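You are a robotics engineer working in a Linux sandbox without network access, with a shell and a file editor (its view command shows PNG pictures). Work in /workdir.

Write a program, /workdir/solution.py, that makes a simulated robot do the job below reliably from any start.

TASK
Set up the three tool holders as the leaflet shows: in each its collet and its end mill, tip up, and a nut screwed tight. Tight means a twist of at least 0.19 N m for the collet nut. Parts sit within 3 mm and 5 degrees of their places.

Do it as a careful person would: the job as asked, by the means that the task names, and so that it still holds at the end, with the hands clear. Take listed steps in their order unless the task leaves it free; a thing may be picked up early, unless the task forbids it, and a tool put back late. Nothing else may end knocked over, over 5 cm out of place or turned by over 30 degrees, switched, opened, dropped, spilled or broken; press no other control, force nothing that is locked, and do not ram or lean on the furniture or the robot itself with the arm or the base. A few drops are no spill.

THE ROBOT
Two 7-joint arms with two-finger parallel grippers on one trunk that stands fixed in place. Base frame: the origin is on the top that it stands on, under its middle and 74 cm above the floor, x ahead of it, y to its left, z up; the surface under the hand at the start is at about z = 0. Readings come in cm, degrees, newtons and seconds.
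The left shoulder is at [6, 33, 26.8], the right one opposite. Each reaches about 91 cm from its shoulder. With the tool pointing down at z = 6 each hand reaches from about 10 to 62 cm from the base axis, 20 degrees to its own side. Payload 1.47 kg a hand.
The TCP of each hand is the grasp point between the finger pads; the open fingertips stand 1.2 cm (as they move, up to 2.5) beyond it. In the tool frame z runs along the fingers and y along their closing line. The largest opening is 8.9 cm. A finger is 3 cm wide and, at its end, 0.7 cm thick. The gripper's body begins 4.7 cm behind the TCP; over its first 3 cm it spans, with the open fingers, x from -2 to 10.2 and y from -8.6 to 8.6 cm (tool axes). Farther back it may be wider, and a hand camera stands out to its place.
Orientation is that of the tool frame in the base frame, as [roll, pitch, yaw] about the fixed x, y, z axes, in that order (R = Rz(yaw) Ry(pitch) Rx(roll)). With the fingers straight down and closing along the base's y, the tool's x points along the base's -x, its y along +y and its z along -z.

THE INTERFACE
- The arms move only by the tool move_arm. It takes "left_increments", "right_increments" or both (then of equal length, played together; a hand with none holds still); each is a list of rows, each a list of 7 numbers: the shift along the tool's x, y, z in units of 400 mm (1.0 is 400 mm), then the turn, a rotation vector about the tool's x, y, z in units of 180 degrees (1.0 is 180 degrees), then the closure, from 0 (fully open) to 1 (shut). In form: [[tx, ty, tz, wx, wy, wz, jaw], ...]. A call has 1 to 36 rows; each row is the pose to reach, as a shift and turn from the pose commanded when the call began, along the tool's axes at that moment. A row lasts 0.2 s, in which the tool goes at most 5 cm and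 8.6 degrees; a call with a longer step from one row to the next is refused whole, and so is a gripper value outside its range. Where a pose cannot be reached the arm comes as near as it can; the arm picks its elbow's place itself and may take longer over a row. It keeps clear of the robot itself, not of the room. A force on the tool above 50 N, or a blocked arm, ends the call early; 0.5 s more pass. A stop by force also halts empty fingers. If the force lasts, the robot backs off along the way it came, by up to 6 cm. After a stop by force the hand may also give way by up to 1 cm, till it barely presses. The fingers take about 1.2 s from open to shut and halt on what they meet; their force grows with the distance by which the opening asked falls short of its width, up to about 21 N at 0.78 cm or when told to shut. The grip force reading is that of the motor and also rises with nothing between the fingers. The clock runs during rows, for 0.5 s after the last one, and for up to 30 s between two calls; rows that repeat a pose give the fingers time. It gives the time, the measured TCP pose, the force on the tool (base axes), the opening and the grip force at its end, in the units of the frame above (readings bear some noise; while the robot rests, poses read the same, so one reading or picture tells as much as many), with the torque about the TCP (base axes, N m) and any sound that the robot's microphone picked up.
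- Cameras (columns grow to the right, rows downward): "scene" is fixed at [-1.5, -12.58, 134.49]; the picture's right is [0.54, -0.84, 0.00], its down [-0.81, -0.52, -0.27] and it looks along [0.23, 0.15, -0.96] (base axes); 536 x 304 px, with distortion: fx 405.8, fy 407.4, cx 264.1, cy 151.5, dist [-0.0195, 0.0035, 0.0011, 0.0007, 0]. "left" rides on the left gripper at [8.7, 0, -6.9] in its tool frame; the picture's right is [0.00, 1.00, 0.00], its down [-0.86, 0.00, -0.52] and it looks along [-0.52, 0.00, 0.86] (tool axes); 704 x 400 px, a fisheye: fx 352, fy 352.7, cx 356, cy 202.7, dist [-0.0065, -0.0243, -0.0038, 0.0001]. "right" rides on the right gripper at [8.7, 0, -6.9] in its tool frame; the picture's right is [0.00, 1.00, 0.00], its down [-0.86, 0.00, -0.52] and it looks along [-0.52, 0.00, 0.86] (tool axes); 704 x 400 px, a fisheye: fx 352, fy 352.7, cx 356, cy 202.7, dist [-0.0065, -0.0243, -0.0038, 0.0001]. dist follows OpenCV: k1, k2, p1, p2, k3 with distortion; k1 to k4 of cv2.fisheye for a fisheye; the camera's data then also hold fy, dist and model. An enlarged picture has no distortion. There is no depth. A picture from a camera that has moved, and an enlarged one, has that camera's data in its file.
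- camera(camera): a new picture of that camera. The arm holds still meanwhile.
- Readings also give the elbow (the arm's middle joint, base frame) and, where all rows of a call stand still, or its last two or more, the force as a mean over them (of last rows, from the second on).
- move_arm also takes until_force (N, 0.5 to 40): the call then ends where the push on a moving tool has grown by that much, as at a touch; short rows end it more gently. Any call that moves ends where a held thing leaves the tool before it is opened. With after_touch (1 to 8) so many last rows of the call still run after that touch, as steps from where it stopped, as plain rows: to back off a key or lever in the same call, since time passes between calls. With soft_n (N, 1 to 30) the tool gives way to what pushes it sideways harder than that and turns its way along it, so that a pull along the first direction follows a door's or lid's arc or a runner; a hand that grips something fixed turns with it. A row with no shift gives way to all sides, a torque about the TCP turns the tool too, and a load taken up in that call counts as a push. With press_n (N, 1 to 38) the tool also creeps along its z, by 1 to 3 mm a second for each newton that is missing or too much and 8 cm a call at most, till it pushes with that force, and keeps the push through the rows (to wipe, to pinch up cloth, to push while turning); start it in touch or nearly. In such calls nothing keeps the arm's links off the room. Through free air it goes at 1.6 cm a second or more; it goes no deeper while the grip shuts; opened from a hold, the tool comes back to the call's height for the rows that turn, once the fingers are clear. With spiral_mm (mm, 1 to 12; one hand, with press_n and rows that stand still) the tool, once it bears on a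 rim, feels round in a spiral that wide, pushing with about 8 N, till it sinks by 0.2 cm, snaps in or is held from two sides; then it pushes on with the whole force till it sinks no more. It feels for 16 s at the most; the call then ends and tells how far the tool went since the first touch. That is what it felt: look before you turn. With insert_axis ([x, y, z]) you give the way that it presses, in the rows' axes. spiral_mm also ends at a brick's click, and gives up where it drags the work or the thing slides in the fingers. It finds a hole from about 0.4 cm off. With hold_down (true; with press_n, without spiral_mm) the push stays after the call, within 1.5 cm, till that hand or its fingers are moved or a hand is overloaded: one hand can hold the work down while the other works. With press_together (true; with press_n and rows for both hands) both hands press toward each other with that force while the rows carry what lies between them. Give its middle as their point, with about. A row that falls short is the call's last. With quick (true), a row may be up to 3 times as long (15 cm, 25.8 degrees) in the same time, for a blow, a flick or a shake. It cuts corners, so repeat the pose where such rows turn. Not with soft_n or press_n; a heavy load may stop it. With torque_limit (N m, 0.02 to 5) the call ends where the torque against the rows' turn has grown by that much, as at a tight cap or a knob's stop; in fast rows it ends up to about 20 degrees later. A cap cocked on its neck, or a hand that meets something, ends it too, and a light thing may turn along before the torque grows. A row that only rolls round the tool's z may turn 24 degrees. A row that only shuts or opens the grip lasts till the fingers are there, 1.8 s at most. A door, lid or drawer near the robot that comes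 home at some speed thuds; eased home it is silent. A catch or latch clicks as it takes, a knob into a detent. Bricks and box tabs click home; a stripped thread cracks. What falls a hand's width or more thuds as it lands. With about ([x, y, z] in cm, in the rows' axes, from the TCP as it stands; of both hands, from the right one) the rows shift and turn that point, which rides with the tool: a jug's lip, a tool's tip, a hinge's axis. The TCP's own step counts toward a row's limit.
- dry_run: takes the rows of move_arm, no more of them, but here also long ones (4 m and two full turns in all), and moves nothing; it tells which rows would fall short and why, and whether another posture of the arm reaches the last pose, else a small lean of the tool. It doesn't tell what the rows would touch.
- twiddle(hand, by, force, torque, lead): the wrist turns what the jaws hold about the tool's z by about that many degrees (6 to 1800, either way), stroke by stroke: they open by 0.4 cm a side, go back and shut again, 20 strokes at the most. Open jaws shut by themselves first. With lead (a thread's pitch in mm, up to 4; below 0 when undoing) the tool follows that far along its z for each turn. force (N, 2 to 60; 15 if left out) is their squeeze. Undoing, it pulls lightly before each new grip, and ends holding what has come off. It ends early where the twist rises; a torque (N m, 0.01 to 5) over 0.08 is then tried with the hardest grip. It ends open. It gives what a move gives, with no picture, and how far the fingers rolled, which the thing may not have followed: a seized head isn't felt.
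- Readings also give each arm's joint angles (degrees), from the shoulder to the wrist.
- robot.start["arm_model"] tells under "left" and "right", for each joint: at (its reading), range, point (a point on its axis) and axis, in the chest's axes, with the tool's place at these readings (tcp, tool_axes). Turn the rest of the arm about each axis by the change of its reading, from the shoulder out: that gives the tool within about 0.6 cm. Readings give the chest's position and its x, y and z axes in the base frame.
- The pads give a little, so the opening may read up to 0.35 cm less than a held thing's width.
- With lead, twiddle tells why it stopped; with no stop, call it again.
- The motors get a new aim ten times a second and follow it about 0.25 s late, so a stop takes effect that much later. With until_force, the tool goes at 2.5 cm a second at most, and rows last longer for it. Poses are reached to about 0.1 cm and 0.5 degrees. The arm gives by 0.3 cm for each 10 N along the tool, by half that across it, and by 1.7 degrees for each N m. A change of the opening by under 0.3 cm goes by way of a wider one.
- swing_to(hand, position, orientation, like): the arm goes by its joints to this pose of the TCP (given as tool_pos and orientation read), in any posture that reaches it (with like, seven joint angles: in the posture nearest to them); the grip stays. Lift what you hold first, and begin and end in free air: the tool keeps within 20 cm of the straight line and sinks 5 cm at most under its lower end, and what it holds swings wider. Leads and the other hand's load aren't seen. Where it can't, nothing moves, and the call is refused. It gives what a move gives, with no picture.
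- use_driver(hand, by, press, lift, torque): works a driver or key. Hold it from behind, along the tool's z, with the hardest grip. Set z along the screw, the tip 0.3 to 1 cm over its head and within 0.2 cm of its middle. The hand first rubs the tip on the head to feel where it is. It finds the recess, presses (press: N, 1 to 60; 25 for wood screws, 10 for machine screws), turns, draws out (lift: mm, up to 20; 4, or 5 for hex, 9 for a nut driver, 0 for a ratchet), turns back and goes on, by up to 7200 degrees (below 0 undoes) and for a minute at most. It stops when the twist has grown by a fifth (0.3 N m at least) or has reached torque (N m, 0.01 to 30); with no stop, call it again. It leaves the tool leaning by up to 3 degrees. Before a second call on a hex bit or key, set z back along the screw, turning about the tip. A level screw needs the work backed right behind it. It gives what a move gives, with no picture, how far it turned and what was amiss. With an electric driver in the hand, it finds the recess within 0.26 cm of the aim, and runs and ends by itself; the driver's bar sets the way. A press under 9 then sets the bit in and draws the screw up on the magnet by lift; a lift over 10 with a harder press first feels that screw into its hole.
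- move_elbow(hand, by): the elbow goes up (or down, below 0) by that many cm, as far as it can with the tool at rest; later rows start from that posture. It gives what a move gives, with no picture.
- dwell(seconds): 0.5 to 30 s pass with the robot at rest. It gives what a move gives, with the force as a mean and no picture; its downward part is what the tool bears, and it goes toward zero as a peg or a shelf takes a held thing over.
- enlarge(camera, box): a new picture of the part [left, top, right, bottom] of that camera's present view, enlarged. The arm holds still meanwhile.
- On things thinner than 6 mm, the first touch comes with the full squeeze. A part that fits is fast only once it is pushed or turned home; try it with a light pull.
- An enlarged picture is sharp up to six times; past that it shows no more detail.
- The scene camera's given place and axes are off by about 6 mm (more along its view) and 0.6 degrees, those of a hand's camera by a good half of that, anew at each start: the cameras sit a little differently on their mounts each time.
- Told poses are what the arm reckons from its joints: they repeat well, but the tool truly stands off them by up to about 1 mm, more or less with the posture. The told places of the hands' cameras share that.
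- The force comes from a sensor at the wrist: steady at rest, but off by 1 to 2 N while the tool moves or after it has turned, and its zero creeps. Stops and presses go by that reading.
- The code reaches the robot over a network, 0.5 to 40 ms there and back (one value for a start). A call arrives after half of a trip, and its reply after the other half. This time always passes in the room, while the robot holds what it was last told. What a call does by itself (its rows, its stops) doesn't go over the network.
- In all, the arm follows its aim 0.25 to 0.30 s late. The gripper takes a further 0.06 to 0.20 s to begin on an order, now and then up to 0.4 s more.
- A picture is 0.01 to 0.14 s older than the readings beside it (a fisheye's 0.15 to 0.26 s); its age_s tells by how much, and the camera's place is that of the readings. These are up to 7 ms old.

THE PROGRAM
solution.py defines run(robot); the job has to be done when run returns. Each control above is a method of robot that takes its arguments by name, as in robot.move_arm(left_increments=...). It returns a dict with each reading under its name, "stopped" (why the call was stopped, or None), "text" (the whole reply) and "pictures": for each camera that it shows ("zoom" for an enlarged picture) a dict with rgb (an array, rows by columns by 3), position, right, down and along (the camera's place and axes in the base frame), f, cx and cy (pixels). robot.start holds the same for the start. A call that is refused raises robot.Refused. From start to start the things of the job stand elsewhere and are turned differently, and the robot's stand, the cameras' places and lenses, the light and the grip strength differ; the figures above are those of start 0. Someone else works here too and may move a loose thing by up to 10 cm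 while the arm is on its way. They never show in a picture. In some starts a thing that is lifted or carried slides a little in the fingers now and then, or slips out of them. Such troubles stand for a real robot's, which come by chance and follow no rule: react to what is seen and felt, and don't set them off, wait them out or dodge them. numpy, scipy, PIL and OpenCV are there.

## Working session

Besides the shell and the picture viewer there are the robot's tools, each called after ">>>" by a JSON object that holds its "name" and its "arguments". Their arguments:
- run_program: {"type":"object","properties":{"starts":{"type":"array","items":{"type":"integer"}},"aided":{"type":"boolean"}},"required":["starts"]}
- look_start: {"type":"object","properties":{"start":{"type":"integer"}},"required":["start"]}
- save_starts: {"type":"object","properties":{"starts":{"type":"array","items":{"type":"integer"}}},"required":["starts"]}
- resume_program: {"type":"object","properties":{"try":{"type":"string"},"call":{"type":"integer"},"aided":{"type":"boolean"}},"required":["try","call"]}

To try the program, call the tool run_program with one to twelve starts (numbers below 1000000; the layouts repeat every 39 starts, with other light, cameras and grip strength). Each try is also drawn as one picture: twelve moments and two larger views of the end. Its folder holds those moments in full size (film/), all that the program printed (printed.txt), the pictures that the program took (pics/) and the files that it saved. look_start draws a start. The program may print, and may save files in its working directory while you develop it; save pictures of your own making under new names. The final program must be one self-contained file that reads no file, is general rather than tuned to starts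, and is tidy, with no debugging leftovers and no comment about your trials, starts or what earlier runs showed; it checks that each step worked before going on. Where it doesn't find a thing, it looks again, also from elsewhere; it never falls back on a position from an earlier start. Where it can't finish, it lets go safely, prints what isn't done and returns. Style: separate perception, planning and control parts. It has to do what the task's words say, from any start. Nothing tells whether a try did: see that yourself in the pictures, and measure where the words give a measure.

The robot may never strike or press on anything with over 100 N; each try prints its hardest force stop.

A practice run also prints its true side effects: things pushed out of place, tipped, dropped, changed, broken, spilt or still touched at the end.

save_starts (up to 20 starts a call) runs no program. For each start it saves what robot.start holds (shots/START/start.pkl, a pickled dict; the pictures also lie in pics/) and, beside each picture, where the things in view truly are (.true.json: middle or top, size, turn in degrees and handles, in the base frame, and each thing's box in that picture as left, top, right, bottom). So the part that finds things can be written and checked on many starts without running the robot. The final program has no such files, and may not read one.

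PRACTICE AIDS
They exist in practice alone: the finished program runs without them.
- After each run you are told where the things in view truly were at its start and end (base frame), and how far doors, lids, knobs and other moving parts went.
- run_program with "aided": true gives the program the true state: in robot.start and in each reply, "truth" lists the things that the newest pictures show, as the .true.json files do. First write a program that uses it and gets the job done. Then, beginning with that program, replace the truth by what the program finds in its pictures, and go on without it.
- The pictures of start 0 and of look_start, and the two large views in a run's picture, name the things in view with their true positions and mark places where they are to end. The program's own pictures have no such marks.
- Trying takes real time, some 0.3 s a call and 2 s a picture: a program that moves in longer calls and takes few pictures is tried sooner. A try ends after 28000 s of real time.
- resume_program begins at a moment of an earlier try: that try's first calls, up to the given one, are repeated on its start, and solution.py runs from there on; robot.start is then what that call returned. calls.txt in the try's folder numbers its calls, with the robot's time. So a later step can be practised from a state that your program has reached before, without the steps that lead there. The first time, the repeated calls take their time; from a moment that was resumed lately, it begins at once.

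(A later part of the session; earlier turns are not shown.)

```bash
cd /workdir; ls; ls src; wc -l src/*.py solution.py; cat build.sh; diff <(cat src/*.py) solution.py
```

```text
build.sh
pics
runs
shots
solution.py
src
start0
tmp
a_geo.py
b_dims.py
c_fit.py
d_parts.py
e_scene.py
f_arm.py
g_plan.py
h_hand.py
i_crew.py
j_job.py
   139 src/a_geo.py
   208 src/b_dims.py
   181 src/c_fit.py
   331 src/d_parts.py
   220 src/e_scene.py
   233 src/f_arm.py
   302 src/g_plan.py
   152 src/h_hand.py
   279 src/i_crew.py
   329 src/j_job.py
  2354 solution.py
  4728 total
cd /workdir; cat src/*.py tmp/dbg.py "$@" > solution.py; (cd /tmp && python -c "import sys; sys.path.insert(0,'/workdir'); import solution"); date
596,605d595
< def slid(kind, held, x):
<     """A held part after it has slid (along its axis, across it, toward a pad) and turned between the pads (about
<     their closing line, against it).
<     """
<     closing, pads = np.array([0.0, 1.0, 0.0]), (fingertip(2 * kind.shape.radius) - 1.0) * UP
<     across = np.cross(closing, held.axis)
<     shift = x[0] * held.axis + x[1] * across + x[2] * closing
<     return Pose(pads, turn(x[3] * closing + x[4] * across)) * held.shifted(shift - pads)
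< 
< 
607,630c597,610
<     """Finds a part between the fingers, where it may have slid or turned. Returns its tool-frame pose and match.
< 
<     An end mill is too thin to show its distance, and its sides match even where it has slid along them.
<     """
<     tool, shape, thin = view.tool, kind.shape, kind.sort == "end mill"
< 
<     def guess(tilt, reach):
<         pose = tool * slid(kind, expected, [0, 0, 0, math.radians(tilt), 0])
<         shifts = np.arange(-2 * reach, reach, 0.06)[:, None] * pose.axis if thin \
<             else level_shifts(reach, 0.07)[:, [0, 2, 1]] @ tool.R.T
<         return best_shift([view], shape, pose, shifts, 0.04)
< 
<     def polished(held):
<         leeway = 0.3, 0.005 if thin else 0.15, 0.05, math.radians(2.0), math.radians(0.5)
<         x = fit_edges(lambda x: [(view, view.camera, shape, tool * slid(kind, held, x))], leeway, (5, 4, 3, 3, 2, 2))
<         return slid(kind, held, x)
< 
<     best, best_match = expected, -1.0
<     for reach, tilts in ((2.0 if thin else 0.2, [0]), (2.0, range(-24, 25, 2 if thin else 4))):
<         for pose, _ in sorted((guess(tilt, reach) for tilt in tilts), key=lambda entry: -entry[1])[:3]:
<             held = polished(tool.inverse() * pose)
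<             if match([view], shape, tool * held) > best_match + 0.03:
<                 best, best_match = held, match([view], shape, tool * held)
<         if best_match > SURE_MATCH + 0.15 * thin:
---
>     """Finds a part between the fingers, where it may have slid or turned. Returns its tool-frame pose and match."""
>     tool, best, best_match = view.tool, expected, -1.0
>     across = 0.005 if kind.sort == "end mill" else 0.15   # an end mill is too thin to show its distance
>     for reach, tilts in ((0.2, [0]), (2.0, range(-24, 25, 4))):
>         shifts = level_shifts(reach, 0.07)[:, [0, 2, 1]]
>         shifts = (shifts[shifts[:, 0] == 0] if kind.sort == "end mill" else shifts) @ tool.R.T
>         pivot = Pose(np.array([0, 0, fingertip(2 * kind.shape.radius) - 1.0]))
>         swings = [pivot.nudged([0, 0, 0, 0, math.radians(tilt), 0]) * pivot.inverse() for tilt in tilts]
>         guesses = [best_shift([view], kind.shape, tool * swing * expected, shifts, 0.04) for swing in swings]
>         for pose, _ in sorted(guesses, key=lambda guess: -guess[1])[:3]:
>             pose = refine([view], kind.shape, pose, (across, 0.05, 0.3, 0.5, 2.0), reach_cm=0.08, axes=tool.R)
>             if match([view], kind.shape, pose) > best_match + 0.03:
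>                 best, best_match = tool.inverse() * pose, match([view], kind.shape, pose)
>         if best_match > SURE_MATCH:
```

```bash
cd /workdir; cat src/a_geo.py src/b_dims.py src/c_fit.py
```

```text
"""Sets up three tool holders as the leaflet shows: collets first, then end mills, then nuts, screwed tight.

Perception fits models of the things to the pictures of the hands' cameras. Planning chooses the arm, the grip and
the way. Control carries that out under force guards, and checks each step by sight and by feel.
"""
import itertools
import math
import warnings
from contextlib import suppress
from dataclasses import dataclass, field, replace
from functools import cached_property

import cv2
import numpy as np
from scipy.optimize import least_squares
from scipy.spatial.transform import Rotation

# ======================================================================================
# Geometry (centimetres; base frame unless a name says otherwise)
# ======================================================================================

UP = np.array([0.0, 0.0, 1.0])


def unit(v):
    v = np.asarray(v, float)
    return v / np.maximum(np.linalg.norm(v, axis=-1, keepdims=True), 1e-12)


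def turn(rotation_vector):
    return Rotation.from_rotvec(rotation_vector).as_matrix()


def rotation(axes):
    """The true rotation nearest to axes (columns) that were read with some rounding."""
    return Rotation.from_matrix(axes).as_matrix()


def roll_pitch_yaw(R):
    with warnings.catch_warnings():
        warnings.simplefilter("ignore")   # at a pitch of 90 degrees, any of the equal solutions will do
        return Rotation.from_matrix(R).as_euler("xyz", True).tolist()


def pointing_down(yaw, pitch=0.0):
    """A tool's rotation. At yaw 0 its camera is on the robot's side; a pitch below 0 raises the camera."""
    return turn(UP * math.radians(yaw)) @ turn([0, -math.radians(pitch), 0]) @ np.diag([-1.0, 1.0, -1.0])


def heading(degrees):
    """The level unit vector with this bearing."""
    return np.array([math.cos(math.radians(degrees)), math.sin(math.radians(degrees)), 0.0])


def bearing(v):
    return math.degrees(math.atan2(v[1], v[0]))


def angle_between(a, b):
    return math.degrees(math.acos(np.clip(unit(a) @ unit(b), -1.0, 1.0)))


def is_among(point, others):
    return any(np.linalg.norm(point - other) < 2.0 for other in others)


def circle(radius, z, count):
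    angles = np.arange(count) * 2 * math.pi / count
    return np.stack([radius * np.cos(angles), radius * np.sin(angles), np.full(count, float(z))], 1)


def level_shifts(reach, step):
    """Level shifts on a grid, out to this distance."""
    ticks = np.arange(-round(reach / step), round(reach / step) + 1) * step
    return np.array([(x, y, 0.0) for x in ticks for y in ticks if math.hypot(x, y) <= reach + step / 2])


@dataclass(frozen=True)
class Pose:
    """A rigid frame. A round part has its origin in the middle of its foot, z along its axis."""
    p: np.ndarray
    R: np.ndarray = field(default_factory=lambda: np.eye(3))

    @staticmethod
    def along(origin, axis):
        """The frame with this z whose y is level."""
        aside = unit(np.cross(UP, axis)) if math.hypot(axis[0], axis[1]) > 1e-6 else np.array([0.0, 1.0, 0.0])
        return Pose(np.asarray(origin, float), np.stack([np.cross(aside, unit(axis)), aside, unit(axis)], 1))

    @staticmethod
    def level(origin, yaw):
        return Pose(np.asarray(origin, float), turn(UP * math.radians(yaw)))

    @property
    def yaw(self):
        return bearing(self.R[:, 0])

    @property
    def axis(self):
        return self.R[:, 2]

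    @property
    def tilt(self):
        return angle_between(self.axis, UP)

    def __mul__(self, other):
        return Pose(self.p + self.R @ other.p, self.R @ other.R)

    def inverse(self):
        return Pose(-self.R.T @ self.p, self.R.T)

    def apply(self, points):
        return np.asarray(points, float) @ self.R.T + self.p

    def at(self, height):
        """The point that far along the frame's z."""
        return self.p + height * self.axis

    def shifted(self, by):
        return Pose(self.p + by, self.R)

    def nudged(self, change):
        """Shifted by change[:3] and turned by change[3:], both in the frame's own axes."""
        return self * Pose(np.asarray(change[:3], float), turn(change[3:6]))

    def change_to(self, other):
        """The change for which nudged gives the other pose."""
        step = self.inverse() * other
        return np.r_[step.p, Rotation.from_matrix(step.R).as_rotvec()]


def carried(pose, old, new):
    """Where the pose ends up if it rides along with a round part that goes from old to new without spinning."""
    swing = Rotation.align_vectors([new.axis], [old.axis])[0].as_matrix()
    return Pose(new.p + swing @ (pose.p - old.p), swing @ pose.R)


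def stacked(poses):
    return np.array([pose.p for pose in poses]), np.array([pose.R for pose in poses])


class Box:
    """A box between two corners of its own frame."""

    def __init__(self, low, high):
        self.low, self.high = np.array(low, float), np.array(high, float)

    def hides(self, points, eye):
        """Which points (in the box's frame) it hides from the eye."""
        with np.errstate(divide="ignore", invalid="ignore"):
            a, b = (self.low - eye) / (points - eye), (self.high - eye) / (points - eye)
        enter, leave = np.minimum(a, b).max(-1), np.maximum(a, b).min(-1)
        return (enter < leave) & (enter < 1.0) & (leave > 0.0)


class Shape:
    """A body of revolution: its section as (radius, height) corners, and the edges that show."""

    def __init__(self, section, rings, sides):
        self.section, self.rings, self.sides = np.array(section, float), rings, sides
        self.radius, self.height = self.section.max(0)
        cells = np.zeros((int(self.height * 50) + 9, int(self.radius * 50) + 9), np.uint8)
        cv2.fillPoly(cells, [np.round(self.section * 50 + 4).astype(np.int32)], 1)
        cells[:, :4] = cells[:, 4:5]
        self._solid = cv2.erode(cells, np.ones((3, 3), np.uint8)) > 0

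    def span(self, axis):
        """How far the body reaches down and up from its origin when its axis points that way."""
        aside, along = self.section[:, 0] * math.hypot(axis[0], axis[1]), self.section[:, 1] * axis[2]
        return (along - aside).min(), (along + aside).max()

    def hides(self, points, eye):
        """Which points (in the shape's frame) the body hides from the eye."""
        rays = unit(eye - points)
        reach = math.hypot(2 * self.radius, self.height)
        start = np.maximum((([0, 0, self.height / 2] - points) * rays).sum(1) - reach / 2, 0.0)
        steps = start[:, None] + np.linspace(0.04, 1.0, 40) ** 2 * reach + 0.02
        probe = points[:, None] + rays[:, None] * steps[..., None]
        row = np.clip(np.round(probe[..., 2] * 50 + 4), 0, self._solid.shape[0] - 1)
        column = np.clip(np.round(np.hypot(probe[..., 0], probe[..., 1]) * 50 + 4), 0, self._solid.shape[1] - 1)
        return self._solid[row.astype(int), column.astype(int)].any(1)

    def edges(self, eye, spacing):
        """Points and tangents (in the shape's frame) of the edges seen from the eye."""
        points, tangents = [], []
        for r, z in self.rings:
            points.append(circle(r, z, max(16, int(2 * math.pi * r / spacing))))
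            tangents.append(np.cross(UP, points[-1]) / r)
        distance, facing = math.hypot(eye[0], eye[1]), math.atan2(eye[1], eye[0])
        for (r0, z0), (r1, z1) in self.sides:
            cosine = (r0 + (r1 - r0) / (z1 - z0) * (eye[2] - z0)) / max(distance, 1e-6)
            if abs(cosine) < 0.97:
                count = max(2, int(abs(z1 - z0) / spacing))
                for phi in (facing + math.acos(cosine), facing - math.acos(cosine)):
                    a, b = (np.array([r * math.cos(phi), r * math.sin(phi), z]) for r, z in ((r0, z0), (r1, z1)))
                    points.append(a + (b - a) * ((np.arange(count) + 0.5) / count)[:, None])
                    tangents.append(np.tile(unit(b - a), (count, 1)))
        points, tangents = np.concatenate(points), np.concatenate(tangents)
        seen = ~self.hides(points, eye)
        return points[seen], tangents[seen]


def beyond_corner(a, b):
    """Signed distance from a square corner, for points that lie a and b outside its two faces."""
    return np.sqrt(np.maximum(a, 0) ** 2 + np.maximum(b, 0) ** 2) + np.minimum(np.maximum(a, b), 0)


@dataclass(frozen=True)
class Solid:
    """An upright obstacle: a box with rounded corners, from the bench up to its top."""
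    centre: np.ndarray
    top: float
    half: tuple = (0.0, 0.0)
    radius: float = 0.0
    yaw: float = 0.0

    def outside(self, points):
        """Level distance from the footprint; below 0 inside it."""
        x, y, (cosine, sine, _) = points[..., 0] - self.centre[0], points[..., 1] - self.centre[1], heading(self.yaw)
        return beyond_corner(np.abs(x * cosine + y * sine) - self.half[0],
                             np.abs(y * cosine - x * sine) - self.half[1]) - self.radius

    def distance(self, points):
        return beyond_corner(self.outside(points), points[..., 2] - self.top)


@dataclass(frozen=True)
class Backdrop:
    """Whatever stands along the back of the bench: it begins at x = front(y) and leans back as it rises."""
    y: tuple = (-80.0, 80.0)
    front: tuple = (44.0, 44.0)
    lean: float = 0.45
    top: float = 27.0

    def distance(self, points):
        ahead = np.interp(points[..., 1], self.y, self.front) + self.lean * points[..., 2] - points[..., 0]
        return np.maximum(ahead / math.hypot(1, self.lean), points[..., 2] - self.top)


# ======================================================================================
# What is known beforehand: the make of the hand and of the things of the job
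# ======================================================================================

CAMERA_MOUNT = Pose(np.array([8.666, 0.0, -6.885]), rotation([[0, -0.856, -0.517], [1, 0, 0], [0, -0.517, 0.856]]))
FULL_OPENING = 8.88


def fingertip(width):
    """How far the fingertips stand beyond the TCP; they ride on a 5.5 cm parallel linkage."""
    return math.sqrt(5.5 ** 2 - (width / 2 - 0.893) ** 2) - 3.0


def finger_boxes(width):
    """Pads, their backs and the knuckles, in the tool frame."""
    tip, boxes = fingertip(width) + 0.06, []
    for half, inner, outer, back, front in ((1.66, -0.06, 0.76, 4.1, 0.0), (0.96, 0.7, 1.4, 4.3, 0.7),
                                            (1.56, 0.45, 2.15, 5.7, 4.0)):
        for side in (-1, 1):
            y = sorted([side * (width / 2 + inner), side * (width / 2 + outer)])
            boxes.append(Box([-half, y[0], tip - back], [half, y[1], tip - front]))
    return boxes


@dataclass(frozen=True, eq=False)
class Kind:
    """A sort of part. Heights are along its axis from its foot; seat and mouth are above the block's top."""
    sort: str
    size: str
    shape: Shape
    barrel: tuple   # the straight stretch that the fingers can hold
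    seat: float     # where its foot ends up
    mouth: float    # where its foot enters the holder's stack

    @property
    def name(self):
        return f"{self.size} {self.sort}".strip()


def collet_shape(bore):
    return Shape(
        [(bore, 0), (1.2, 0), (1.5, 0.7), (1.5, 3.5), (1.2, 4.1), (bore + 0.1, 4.1), (bore, 4.0)],
        rings=[(1.2, 4.1), (bore + 0.1, 4.1), (bore, 4.0), (1.5, 3.5), (1.51, 3.4), (1.51, 3.05), (1.5, 0.7),
               (1.2, 0), (bore, 0)],
        sides=[((1.5, 0.75), (1.5, 3.0)), ((1.5, 3.5), (1.2, 4.1)), ((1.2, 0), (1.5, 0.7))])


def mill_shape(radius, length):
    return Shape([(0, 0), (radius - 0.15, 0), (radius, 0.2), (radius, length), (0, length)],
                 rings=[(radius, 0.2), (radius, FLUTES_BEGIN)], sides=[((radius, 0.3), (radius, FLUTES_BEGIN))])


def socket_shape(radius):
    """The socket for an end mill on its board."""
    outer, inner = radius + 0.48, radius + 0.11
    return Shape([(inner, 0), (outer, 0), (outer, 2.62), (inner, 2.62)],
                 rings=[(outer, 0.05), (outer, 2.62), (inner, 2.64)], sides=[((outer, 0.1), (outer, 2.5))])


def joined(a, b):
    return Shape([*a.section, a.section[0], *b.section, b.section[0]], a.rings + b.rings, a.sides + b.sides)


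SIZES = ("small", "medium", "large")
MILL_SIZES = dict(small=(0.4, 7.5), medium=(0.6, 8.3), large=(0.8, 9.2))
FLUTES_BEGIN, COLLET_BAND = 4.7, 3.22
COLLETS = {size: Kind("collet", size, collet_shape(radius + 0.015), (0.7, 3.5), 2.9, 5.9)
           for size, (radius, _) in MILL_SIZES.items()}
MILLS = {size: Kind("end mill", size, mill_shape(radius, length), (0.2, length - 0.4), 2.9, 7.0)
         for size, (radius, length) in MILL_SIZES.items()}
SOCKETS = {size: socket_shape(radius) for size, (radius, _) in MILL_SIZES.items()}
FULL_SOCKETS = {size: joined(SOCKETS[size], MILLS[size].shape) for size in SIZES}
NUT = Kind("nut", "", Shape(
    [(2.0, 0), (2.4, 0), (2.49, 0.08), (2.49, 1.65), (2.14, 2.26), (1.226, 2.26), (1.55, 1.7), (2.0, 1.7)],
    rings=[(1.226, 2.26), (2.14, 2.26), (2.48, 0.06), (2.4, 0), (2.0, 0)],
    sides=[((2.49, 0.1), (2.49, 1.6)), ((2.48, 1.66), (2.14, 2.26))]), (0.05, 1.65), 4.75, 5.9)
NUT_ON_THREAD, THREAD_PITCH_MM = 5.37, 1.5
HOLDER = Shape(
    [(0, 0), (3.0, 0), (3.15, 0.3), (3.15, 1.7), (3.05, 1.8), (2.1, 1.8), (2.1, 3.75), (1.96, 3.8), (1.96, 5.79),
     (1.853, 5.9), (1.625, 5.9), (1.52, 5.79), (1.52, 2.7), (0, 2.7)],
    rings=[(3.708, 0.02), (3.24, 0.02), (3.15, 1.7), (3.05, 1.8), (1.853, 5.9), (1.625, 5.9), (1.52, 5.78)],
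    sides=[((1.96, 4.0), (1.96, 5.7))])


def steps(size):
    """What goes into the holder of this size, in the leaflet's order."""
    return [COLLETS[size], MILLS[size], NUT]


def rest_height(kind):
    """How far above the block's top a part's foot comes to rest when it is put in; a nut stops on the thread."""
    return NUT_ON_THREAD if kind is NUT else kind.seat


BLOCK_TOP, BLOCK_HALF = 7.4, (13.0, 9.0)
BLOCK = Box([-13.0, -9.0, -BLOCK_TOP], [13.0, 9.0, -0.1])
HOLDER_SITES = np.array([[8.4, -4.3, 0], [-8.4, -4.3, 0], [0, 4.95, 0]])
CLAMP_SCREWS_OUT = 1.1   # they stand out of the block's -y side
BOARD_TOP, BOARD_HALF = 0.8, (11.0, 8.0)
BOARD_LABEL = np.array([[-10.9, -5.2, 0], [-9.5, -5.2, 0], [-9.5, 5.2, 0], [-10.9, 5.2, 0]])
SOCKET_SITES = dict(small=(-6.6, 3.0, 0), medium=(0.4, 0.0, 0), large=(7.4, -3.0, 0))
PEGS = [((x, -4.2, 0), radius, 1.8) for x, radius in ((-6.6, 0.4), (0.4, 0.6), (7.4, 0.8))] \
    + [((x, 4.2, 0), 1.95, 1.5) for x in (-6.6, 0.4, 7.4)]   # place, radius, top

# Tints are log(red / green) and log(blue / green).
WOOD, TEAL, BLUE, OTHER, UNSEEN = range(5)
SURFACE_TINTS = np.array([[0.28, -0.39], [-0.36, -0.01], [-0.21, 0.21]])
SIZE_TINTS = dict(small=(0.22, -0.6), medium=(0.17, 0.26), large=(0.02, -0.02))


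# ======================================================================================
# Perception: fitting round parts to the edges in enlarged pictures
# ======================================================================================

class Lens:
    """A fisheye, or the plain lens of an enlarged picture."""

    def __init__(self, picture):
        self.f = np.array([picture["f"], picture.get("fy", picture["f"])], float)
        self.centre = np.array([picture["cx"], picture["cy"]], float)
        self.size = np.array(np.shape(picture["rgb"])[1::-1])
        self.bend = np.r_[picture["dist"][::-1], 1.0] if picture.get("model") == "fisheye" else None

    def pixels(self, local):
        if self.bend is None:
            return self.centre + self.f * local[..., :2] / np.maximum(local[..., 2:], 1e-3)
        aside = np.linalg.norm(local[..., :2], axis=-1, keepdims=True) + 1e-9
        angle = np.minimum(np.arctan2(aside, local[..., 2:]), 1.45)
        return self.centre + self.f * local[..., :2] / aside * angle * np.polyval(self.bend, angle ** 2)

    def covers(self, pixels, border):
        return ((pixels > border) & (pixels < self.size - border)).all(-1)


class View:
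    """A picture of a hand's camera, with the camera's frame as told and as calibrated."""

    def __init__(self, picture, mount_error=np.zeros(6), jaw_width=None):
        self.rgb = np.asarray(picture["rgb"], np.float32)
        self.lens = Lens(picture)
        axes = np.stack([picture["right"], picture["down"], picture["along"]], 1)
        self.told = Pose(np.array(picture["position"], float), rotation(axes))
        self.camera = self.told.nudged(mount_error)
        self.tool = self.told * CAMERA_MOUNT.inverse()
        self.jaw_width = jaw_width
        self.smooth = cv2.GaussianBlur(self.rgb, (0, 0), 0.8)
        self._directions = {}

    def project(self, points, camera=None):
        return self.lens.pixels((camera or self.camera).inverse().apply(points))

    def scale(self, point):
        """Pixels for each centimetre at that point."""
        return self.lens.f[0] / max((point - self.camera.p) @ self.camera.axis, 1.0)

    def in_line_with(self, point, z):
        """The point at height z on the line of sight through this one."""
        return point + (self.camera.p - point) * (z - point[2]) / (self.camera.p[2] - point[2])

    def shows(self, points, in_front=(), border=3):
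        """Which points are in the picture, behind neither the hand's fingers nor a (body, pose) in front."""
        seen = self.lens.covers(self.project(points), border)
        for body, pose in in_front:
            seen &= ~body.hides(pose.inverse().apply(points), pose.inverse().apply(self.camera.p))
        if self.jaw_width is not None:
            to_tool = self.tool.inverse()
            local, eye = to_tool.apply(points), to_tool.apply(self.camera.p)
            for box in finger_boxes(self.jaw_width):
                seen &= ~box.hides(local, eye)
        return seen

    def colours(self, pixels, image=None):
        pixels = np.asarray(pixels, np.float32)
        flat = pixels.reshape(-1, 1, 2) if pixels.ndim < 3 else pixels
        image = self.smooth if image is None else image
        values = cv2.remap(image, flat, None, cv2.INTER_LINEAR, borderMode=cv2.BORDER_REPLICATE)
        return values.reshape(pixels.shape[:-1] + image.shape[2:])

    def tint(self, points):
        """The usual tint at these points."""
        logs = np.log(self.colours(self.project(points)) + 4)
        return np.median(logs[:, [0, 2]] - logs[:, 1:2], axis=0)

    @cached_property
    def surfaces(self):
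        """What each pixel shows: WOOD, TEAL, BLUE or OTHER. The bench sets the white balance."""
        logs = np.log(self.smooth + 4)
        tints, light = logs[..., [0, 2]] - logs[..., 1:2], logs[..., 1]
        woody = np.linalg.norm(tints - SURFACE_TINTS[WOOD], axis=-1) < 0.2
        if woody.mean() > 0.03:
            tints = tints - np.median(tints[woody], axis=0) + SURFACE_TINTS[WOOD]
        light = light - np.median(light[woody] if woody.mean() > 0.03 else light)
        depth = np.clip(tints @ SURFACE_TINTS.T / (SURFACE_TINTS ** 2).sum(1), 0.72, 1.6)
        misfit = np.linalg.norm(tints[..., None, :] - depth[..., None] * SURFACE_TINTS, axis=-1)
        labels = np.where(misfit.min(-1) < 0.09, misfit.argmin(-1), OTHER)
        labels[(labels == WOOD) & ((light < -0.62) | (light > 0.5))] = OTHER
        return labels.astype(np.uint8)

    def surfaces_at(self, points, in_front=()):
        """The surface seen toward each point, or UNSEEN."""
        pixels = np.clip(np.round(self.project(points)), 0, self.lens.size - 1).astype(int)
        flat = points.reshape(-1, 3)
        seen = self.shows(flat, in_front) & (unit(flat - self.camera.p) @ self.camera.axis > 0.48)
        return np.where(seen.reshape(points.shape[:-1]), self.surfaces[pixels[..., 1], pixels[..., 0]], UNSEEN)

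    def directions(self, blur):
        """At each pixel, cosine and sine of twice the edge normal's angle, fading where no edge is."""
        if blur not in self._directions:
            image = cv2.GaussianBlur(np.log(self.rgb + 25.0), (0, 0), max(0.9, blur / 2))
            gx, gy = (cv2.Sobel(image, -1, *order, scale=0.125) for order in ((1, 0), (0, 1)))
            xx, yy, xy = (gx * gx).sum(2), (gy * gy).sum(2), (gx * gy).sum(2)
            floor = (0.03 / max(0.9, blur / 2)) ** 2
            field_ = np.dstack([xx - yy, 2 * xy]) / (xx + yy + floor)[..., None]
            self._directions[blur] = cv2.GaussianBlur(field_, (0, 0), blur * 0.7)
        return self._directions[blur]


def edge_samples(view, camera, shape, pose, spacing, in_front=()):
    """The shape's visible edge points: in its own frame, as pixels, and their normals in the picture."""
    local, tangents = shape.edges(pose.inverse().apply(camera.p), spacing)
    points = pose.apply(local)
    seen = view.shows(points, in_front)
    local, points, tangents = local[seen], points[seen], tangents[seen] @ pose.R.T
    pixels = view.project(points, camera)
    along = unit(view.project(points + 0.01 * tangents, camera) - pixels)
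    return local, pixels, along[:, ::-1] * [1, -1]


def edge_offsets(view, pixels, normals, reach):
    """Signed distance along each normal to the likeliest edge within reach pixels; NaN where none is."""
    steps = np.arange(-math.ceil(reach) - 2, math.ceil(reach) + 3, dtype=float)
    line = pixels[:, None] + steps[:, None] * normals[:, None]
    aside = 1.5 * (normals[:, ::-1] * [1, -1])[:, None]
    profile = sum(view.colours(line + k * aside) for k in (-1, 0, 1)) / 3
    slope = np.linalg.norm(profile[:, 2:] - profile[:, :-2], axis=2) / 2
    left, middle, right = slope[:, :-2], slope[:, 1:-1], slope[:, 2:]
    contrast = middle / (profile[:, 2:-2].mean(2) + 40.0)
    peak = (middle >= left) & (middle > right) & (contrast > 0.014)
    worth = np.where(peak, np.minimum(contrast, 0.06) * np.exp(-(steps[2:-2] / reach) ** 2), 0.0)
    rows, best = np.arange(len(pixels)), worth.argmax(1)
    a, b, c = left[rows, best], middle[rows, best], right[rows, best]
    offsets = steps[2:-2][best] + 0.5 * (a - c) / np.minimum(a - 2 * b + c, -1e-6)
    return np.where(worth[rows, best] > 0, offsets, np.nan)


def on_edges(view, pixels, normals, blur):
    """For each pixel: 1 if an edge with that normal runs through it, 0 if none does, below 0 if one crosses."""
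    wanted = np.stack([normals[:, 0] ** 2 - normals[:, 1] ** 2, 2 * normals.prod(1)], 1)
    return (view.colours(pixels, view.directions(blur)) * wanted).sum(-1)


def search_shifts(views, shape, pose, shifts, blur_cm, in_front=()):
    """How well the shape lies on edges for each shift of the pose (1 is everywhere, 0 is chance)."""
    total, count = np.zeros(len(shifts)), 0
    for view in views:
        local, _, normals = edge_samples(view, view.camera, shape, pose, 0.3, in_front)
        if len(local) > 8:
            blur = float(2 ** round(math.log2(max(1.0, blur_cm * view.scale(pose.p)))))
            pixels = view.project(pose.apply(local) + shifts[:, None])
            total += np.maximum(on_edges(view, pixels, normals, blur), -0.1).sum(1)
            count += len(local)
    return total / max(count, 1)


def fit_edges(layout, leeway, reaches, in_front=()):
    """Fits numbers x (near 0, within leeway) so that each (view, camera, shape, pose) in layout(x) lies on edges."""
    leeway = np.asarray(leeway, float)
    x = np.zeros(len(leeway))
    for reach in reaches:
        now = layout(x)
        varied = [layout(x + 1e-4 * step) for step in np.eye(len(x))]
        slopes, offsets = [], []
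        for k, (view, camera, shape, pose) in enumerate(now):
            local, pixels, normals = edge_samples(view, camera, shape, pose, 0.12, in_front)
            if len(local):
                offsets.append(edge_offsets(view, pixels, normals, reach))
                moved = [view.project(other[k][3].apply(local), other[k][1]) for other in varied]
                slopes.append(np.stack([((m - pixels) * normals).sum(1) / 1e-4 for m in moved], 1))
        if not offsets:
            break
        slopes, offsets = np.concatenate(slopes), np.concatenate(offsets)
        found = np.isfinite(offsets)
        slopes, offsets, step = slopes[found], offsets[found], np.zeros(len(x))
        for softness in np.geomspace(reach, max(0.6, reach / 4), 5):
            weights = 0.1 / (1 + ((offsets - slopes @ step) / softness) ** 2) ** 2
            normal = slopes.T @ (slopes * weights[:, None]) + np.diag(leeway ** -2)
            step = np.linalg.solve(normal, slopes.T @ (weights * offsets) - x / leeway ** 2)
        x = x + step
    return x
```

```bash
cd /workdir; cat src/d_parts.py; 
```

```text
# ======================================================================================
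# Perception: parts and holders
# ======================================================================================

SURE_MATCH, FAIR_MATCH = 0.62, 0.42


@dataclass(frozen=True, eq=False)
class Part:
    """A part as it was seen. Match tells how well its edges fitted (1 is everywhere, 0 is chance)."""
    kind: Kind
    pose: Pose
    match: float
    in_socket: bool = False

    @property
    def shape(self):
        return FULL_SOCKETS[self.kind.size] if self.in_socket else self.kind.shape

    @property
    def middle(self):
        return self.pose.at(self.kind.shape.height / 2)


def reversed_pose(part):
    """The pose of a part that lies in the same place the other way round."""
    return Pose.along(part.pose.at(part.kind.shape.height), -part.pose.axis)


def match(views, shape, pose, in_front=()):
    return float(search_shifts(views, shape, pose, np.zeros((1, 3)), 0.0, in_front)[0])


def in_sight(view, shape, pose, in_front=()):
    """The share of a body's edges that neither the fingers nor anything in front hides."""
    points = pose.apply(shape.edges(pose.inverse().apply(view.camera.p), 0.3)[0])
    return view.shows(points, in_front).sum() / max(len(points), 1)


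def best_shift(views, shape, pose, shifts, blur_cm, in_front=()):
    """The best of the shifted poses, and its score."""
    scores = search_shifts(views, shape, pose, shifts, blur_cm, in_front)
    return pose.shifted(shifts[scores.argmax()]), float(scores.max())


def refine(views, shape, pose, leeway, in_front=(), reach_cm=0.12, axes=np.eye(3)):
    """The pose that fits the edges best. Leeway: cm along the three axes, then degrees about the body's x and y."""
    def placed(x):
        turned = pose.R @ turn([x[3], x[4], 0])
        return Pose(pose.at(shape.height / 2) + axes @ x[:3] - turned[:, 2] * shape.height / 2, turned)

    reaches = np.geomspace(max(4.0, reach_cm * views[-1].scale(pose.p)), 2, 6)
    return placed(fit_edges(lambda x: [(view, view.camera, shape, placed(x)) for view in views],
                            np.r_[leeway[:3], np.radians(leeway[3:])], reaches, in_front))


def locate(views, shape, guess, reach, tilt_leeway, in_front, height_leeway=0.3):
    """Finds a body within reach of where it is expected. Returns its pose and its match."""
    step = max(0.06, reach / 14)
    shifts = np.concatenate([level_shifts(reach, step) + k * UP * min(reach / 3, height_leeway) for k in (-1, 0, 1)])
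    pose, _ = best_shift(views, shape, guess, shifts, step / 2, in_front)
    pose = refine(views, shape, pose, (0.3, 0.3, height_leeway, tilt_leeway, tilt_leeway), in_front, 1.5 * step)
    return pose, match(views, shape, pose, in_front)


def slid(kind, held, x):
    """A held part after it has slid (along its axis, across it, toward a pad) and turned between the pads (about
    their closing line, against it).
    """
    closing, pads = np.array([0.0, 1.0, 0.0]), (fingertip(2 * kind.shape.radius) - 1.0) * UP
    across = np.cross(closing, held.axis)
    shift = x[0] * held.axis + x[1] * across + x[2] * closing
    return Pose(pads, turn(x[3] * closing + x[4] * across)) * held.shifted(shift - pads)


def locate_held(view, kind, expected):
    """Finds a part between the fingers, where it may have slid or turned. Returns its tool-frame pose and match.

    An end mill is too thin to show its distance, and its sides match even where it has slid along them.
    """
    tool, shape, thin = view.tool, kind.shape, kind.sort == "end mill"

    def guess(tilt, reach):
        pose = tool * slid(kind, expected, [0, 0, 0, math.radians(tilt), 0])
        shifts = np.arange(-2 * reach, reach, 0.06)[:, None] * pose.axis if thin \
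            else level_shifts(reach, 0.07)[:, [0, 2, 1]] @ tool.R.T
        return best_shift([view], shape, pose, shifts, 0.04)

    def polished(held):
        leeway = 0.3, 0.005 if thin else 0.15, 0.05, math.radians(2.0), math.radians(0.5)
        x = fit_edges(lambda x: [(view, view.camera, shape, tool * slid(kind, held, x))], leeway, (5, 4, 3, 3, 2, 2))
        return slid(kind, held, x)

    best, best_match = expected, -1.0
    for reach, tilts in ((2.0 if thin else 0.2, [0]), (2.0, range(-24, 25, 2 if thin else 4))):
        for pose, _ in sorted((guess(tilt, reach) for tilt in tilts), key=lambda entry: -entry[1])[:3]:
            held = polished(tool.inverse() * pose)
            if match([view], shape, tool * held) > best_match + 0.03:
                best, best_match = held, match([view], shape, tool * held)
        if best_match > SURE_MATCH + 0.15 * thin:
            break
    return best, best_match


def settled(views, shape, pose, floor, in_front):
    """The pose fitted once more, flat on the floor, if the body seems to stand or lie so."""
    lowest, lies = pose.p[2] + shape.span(pose.axis)[0], abs(pose.tilt - 90) < 5
    floor = 0.0 if floor == BOARD_TOP and lowest < floor / 2 and not lies else floor
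    if not -1.5 < lowest - floor < (0.6 if lies else 0.35) or not (lies or abs(pose.axis[2]) > 0.999):
        return pose
    axis = unit(pose.axis * ([1, 1, 0] if lies else UP))
    flat = refine(views, shape, resting(views[0], shape, axis, pose.at(shape.height / 2), floor),
                  (0.2, 0.2, 0.02, 5.0 if lies else 0.1, 0.1), in_front)
    allowance = 0.08 + max(0.0, floor - lowest) / 2   # nothing can sink into the floor
    return flat if match(views, shape, flat, in_front) > match(views, shape, pose, in_front) - allowance else pose


def locate_loose(view, part, reach, floor, in_front):
    """Finds a part again within reach of where it was."""
    tilt_leeway = 0.3 if part.in_socket else 2 if part.kind.sort == "end mill" else 6
    pose, _ = locate([view], part.shape, part.pose, reach, tilt_leeway, in_front)
    pose = settled([view], part.shape, pose, floor, in_front)
    return replace(part, pose=pose, match=match([view], part.shape, pose, in_front))


def shines_through(view, shape, pose, behind, in_front):
    """How plainly the edges of the bodies behind show where this body would cover them: 1 as elsewhere, 0 not."""
    eye, covered, elsewhere = pose.inverse().apply(view.camera.p), [], []
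    for body, at in behind:
        others = [other for other in [*behind, *in_front] if other[0] is not body]
        local, pixels, normals = edge_samples(view, view.camera, body, at, 0.04, others)
        if len(local):
            strength = on_edges(view, pixels, normals, 1.0)
            hidden = shape.hides((pose.inverse() * at).apply(local), eye)
            covered.extend(strength[hidden])
            elsewhere.extend(strength[~hidden])
    return np.mean(covered) / max(np.mean(elsewhere), 0.2) if covered and elsewhere else 1.0


def has_mill(view, size, foot, behind):
    """Whether the end mill of this size stands at this foot pose, in front of the bodies behind."""
    return shines_through(view, MILLS[size].shape, foot, behind, []) < 0.45


def fills_socket(view, mill):
    return has_mill(view, mill.kind.size, mill.pose, [(SOCKETS[mill.kind.size], mill.pose)])


def locate_fitted(view, kind, stack, in_front):
    """The part of this kind as it sits in or on a holder's stack; None if it is not there."""
    holder, half = stack[0][1], kind.shape.height / 2
    if kind.sort == "end mill":
        foot = holder.shifted(kind.seat * UP)
        return Part(kind, foot, 1.0) if has_mill(view, kind.size, foot, stack) else None
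    best, best_evidence, in_front = None, 0.33, [*stack, *in_front]
    for axes, lowest, aside in (([UP], kind.seat, 0.0), (leaning(10, 8) + leaning(22, 10), kind.mouth - 0.7, 0.5),
                                (leaning(40, 12) + leaning(65, 16) + leaning(90, 18) + [-UP], kind.mouth - 1.2, 1.6)):
        step = 0.035 + aside / 14
        shifts = (np.arange(-0.35, 0.36, step)[:, None, None] * UP + level_shifts(aside, 1.5 * step)).reshape(-1, 3)
        poses = [Pose.along(holder.at(height + half) - half * axis, axis)
                 for axis in axes for height in np.arange(lowest, kind.mouth + 1.5, 0.7)]
        guesses = [best_shift([view], kind.shape, pose, shifts, step / 2, in_front) for pose in poses]
        for pose, _ in sorted(guesses, key=lambda guess: -guess[1])[:6]:
            slack = 0.02 + min(aside, 1.0) / 3
            pose = refine([view], kind.shape, pose, (slack, slack, 0.2, 75 * slack, 75 * slack), in_front)
            part = Part(kind, pose, match([view], kind.shape, pose, in_front))
            evidence = part.match - 0.5 * shines_through(view, kind.shape, pose, stack, [])
            if evidence > best_evidence:
                best, best_evidence = part, evidence
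        if best_evidence > 0.48:
            break
    return best


def is_seated(part, holder):
    return part.pose.p[2] - holder.p[2] < rest_height(part.kind) + 0.22 and part.pose.tilt < 4


def holder_size(view, holder, in_front):
    """How badly the ring round a holder fits the colour of each size."""
    ring = holder.apply(circle(3.48, 0.02, 120))
    return size_misfit(view, ring[view.shows(ring, [(HOLDER, holder), *in_front])])


def fit_mount(views, rough):
    """The error of a camera's mounting and the true pose of a holder, from views of it with the hand turned."""
    seen = np.array([view.camera.inverse().apply([pose.p, pose.at(6)]) for view, pose in zip(views, rough)])
    leeway = np.array([0.3] * 3 + [0.006] * 3 + [5.0, 5.0, 0.05])
    start = np.r_[np.zeros(6), rough[0].p[:2], BLOCK_TOP]

    def misfit(x):
        placed = np.array([view.told.nudged(x[:6]).apply(points) for view, points in zip(views, seen)])
        return np.r_[(placed - [x[6:], x[6:] + 6 * UP]).ravel() / 0.02, (x - start) / leeway]

    def layout(change):
        x = first + change
        return [(view, view.told.nudged(x[:6]), HOLDER, Pose(x[6:])) for view in views]

    first = least_squares(misfit, start).x
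    x = first + fit_edges(layout, leeway, (8, 5, 3, 2, 2))
    return x[:6], Pose(x[6:])


def size_misfit(view, points):
    """How far the tint at these points is from the colour of each size."""
    tint = view.tint(points)
    return {size: float(np.linalg.norm(tint - SIZE_TINTS[size])) for size in SIZES}


def girdle(view, pose, height, in_front):
    """Points round a collet at this height, and which of them face the camera."""
    points = pose.apply(circle(1.51, height, 90))
    facing = (unit(view.camera.p - points) * unit(points - pose.at(height))).sum(1) > 0.2
    return points, facing & view.shows(points, in_front)


def which_collet(views, pose, in_front):
    """Tells a collet's size by its bore and by the colour of its band."""
    worth = {size: match(views, COLLETS[size].shape, pose, in_front) for size in SIZES}
    for view in views:
        band, seen = girdle(view, pose, COLLET_BAND, in_front)
        if seen.sum() > 8:
            for size, misfit in size_misfit(view, band[seen]).items():
                worth[size] -= 0.3 * misfit / len(views)
    return COLLETS[max(worth, key=worth.get)]


def band_contrast(views, part, in_front):
    """How much a collet's band differs from the steel below it; next to 0 if the part is the other way round."""
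    contrasts = [0.0]
    for view in views if part.kind.sort == "collet" else ():
        (band, seen), (steel, also_seen) = (girdle(view, part.pose, COLLET_BAND - by, in_front) for by in (0, 0.52))
        if (seen & also_seen).sum() > 5:
            step = np.subtract(*(np.log(view.colours(view.project(points[seen & also_seen])) + 10)
                                 for points in (band, steel)))
            contrasts.append(np.median(np.linalg.norm(step - 0.7 * step.mean(1, keepdims=True), axis=1)))
    return float(max(contrasts))


def right_way_up(view, part, floor, in_front):
    """The part as it is or, if that plainly fits better, turned end over end."""
    if part.in_socket:
        return part
    other = locate_loose(view, replace(part, pose=reversed_pose(part)), 0.3, floor, in_front)
    worth = [way.match + band_contrast([view], way, in_front) for way in (part, other)]
    return other if worth[1] > worth[0] + 0.15 else part


def leaning(degrees, count):
    return list(circle(math.sin(math.radians(degrees)), math.cos(math.radians(degrees)), count))


def resting(view, shape, axis, spot, floor):
    """The pose of a body that rests on the floor with this axis, its middle in line with the spot."""
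    below, _ = shape.span(axis)
    middle = view.in_line_with(spot, floor - below + axis[2] * shape.height / 2)
    return Pose.along(middle - axis * shape.height / 2, axis)


def outline(view, shape, pose):
    """The corners of the body's outline in the picture."""
    points = np.concatenate([circle(r, z, 24) for r, z in shape.section])
    return cv2.convexHull(view.project(pose.apply(points)).astype(np.float32))[:, 0]


@dataclass(frozen=True)
class Glimpse:
    """A close view of a spot, with the wide view from the same place and the pixels that are strange in that."""
    close: View
    wide: View
    strange: np.ndarray

    def stands_out(self, shape, pose, shifts):
        """For each shift, how much more of the outline's inside than of its surround is strange."""
        wide, corners = self.wide, outline(self.wide, shape, pose)
        ring = np.r_[corners, corners[:1]]
        length = np.r_[0, np.cumsum(np.linalg.norm(np.diff(ring, axis=0), axis=1))]
        ring = np.stack([np.interp(np.linspace(0, length[-1], 28, endpoint=False), length, v) for v in ring.T], 1)
        outward = unit(np.roll(ring, -1, 0) - np.roll(ring, 1, 0))[:, ::-1] * [1, -1] * wide.scale(pose.p)
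        outward *= np.sign((outward * (ring - ring.mean(0))).sum())
        middle = pose.at(shape.height / 2)
        moves = (wide.project(middle + shifts) - wide.project(middle))[:, None]
        inside, outside = (wide.colours(ring + k * outward + moves, self.strange).mean(1)
                           for k in (-0.4 * min(1, shape.radius), 0.5))
        return inside - outside

    def evidence(self, part, in_front):
        """How much speaks for the part being there; 1 is ample."""
        shape, pose = part.shape, part.pose
        weight = min(1.0, in_sight(self.close, shape, pose, in_front) / 0.7)
        contrast = self.stands_out(shape, pose, np.zeros((1, 3)))[0]
        return weight * match([self.close], shape, pose, in_front) + 0.5 * contrast


STANDING = [[UP, -UP], leaning(15, 8)]
ANY_WAY = STANDING + [leaning(90, 24) + leaning(32, 10) + leaning(50, 14) + leaning(163, 8),
                      leaning(72, 22) + leaning(108, 22) + leaning(126, 14)]


def recognise(glimpses, spot, floor, kinds, tiers, in_front):
    """The part of one of the kinds that best explains the glimpses of a spot, and the evidence for it.

    Tiers are the lists of axes to try, one after the other.
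    """
    def polished(kind, pose):
        pose = refine(views, kind.shape, pose, (0.5, 0.5, 0.4, 12, 12), in_front, 0.25 * len(views))
        kind = which_collet(views, pose, in_front) if kind.sort == "collet" else kind
        pose = refine(views, kind.shape, pose, (0.3, 0.3, 0.4, 6, 6), in_front)
        pose = settled(views, kind.shape, pose, floor, in_front)
        part = Part(kind, pose, match(views, kind.shape, pose, in_front))
        each = [glimpse.evidence(part, in_front) for glimpse in glimpses]
        return part, (min(each) + np.mean(each)) / 2

    views, found = [glimpse.close for glimpse in glimpses], []
    unlike = list({kind.size * (kind.sort != "collet") + kind.sort: kind for kind in kinds}.values())
    for axes in tiers:
        guesses = []
        for kind, axis in itertools.product(kinds if len(axes) == 2 else unlike, axes):
            shifts = level_shifts(max(2.4, 0.4 * kind.shape.height), 0.13 * len(views) ** 0.5)
            pose = resting(views[0], kind.shape, axis, spot, floor)
            worth = search_shifts(views, kind.shape, pose, shifts, 0.07 * len(views), in_front) \
                + 0.5 * np.mean([glimpse.stands_out(kind.shape, pose, shifts) for glimpse in glimpses], axis=0)
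            guesses.append((worth.max(), kind, pose.shifted(shifts[worth.argmax()])))
        found += [polished(kind, pose) for _, kind, pose in sorted(guesses, key=lambda guess: -guess[0])[:5]]
        best, evidence = max(found, key=lambda entry: entry[1])
        if evidence > 1.0:
            break
    return max((best, evidence), polished(best.kind, reversed_pose(best)),
               key=lambda entry: entry[1] + band_contrast(views, entry[0], in_front) + 0.06 * entry[0].pose.axis[2])
```

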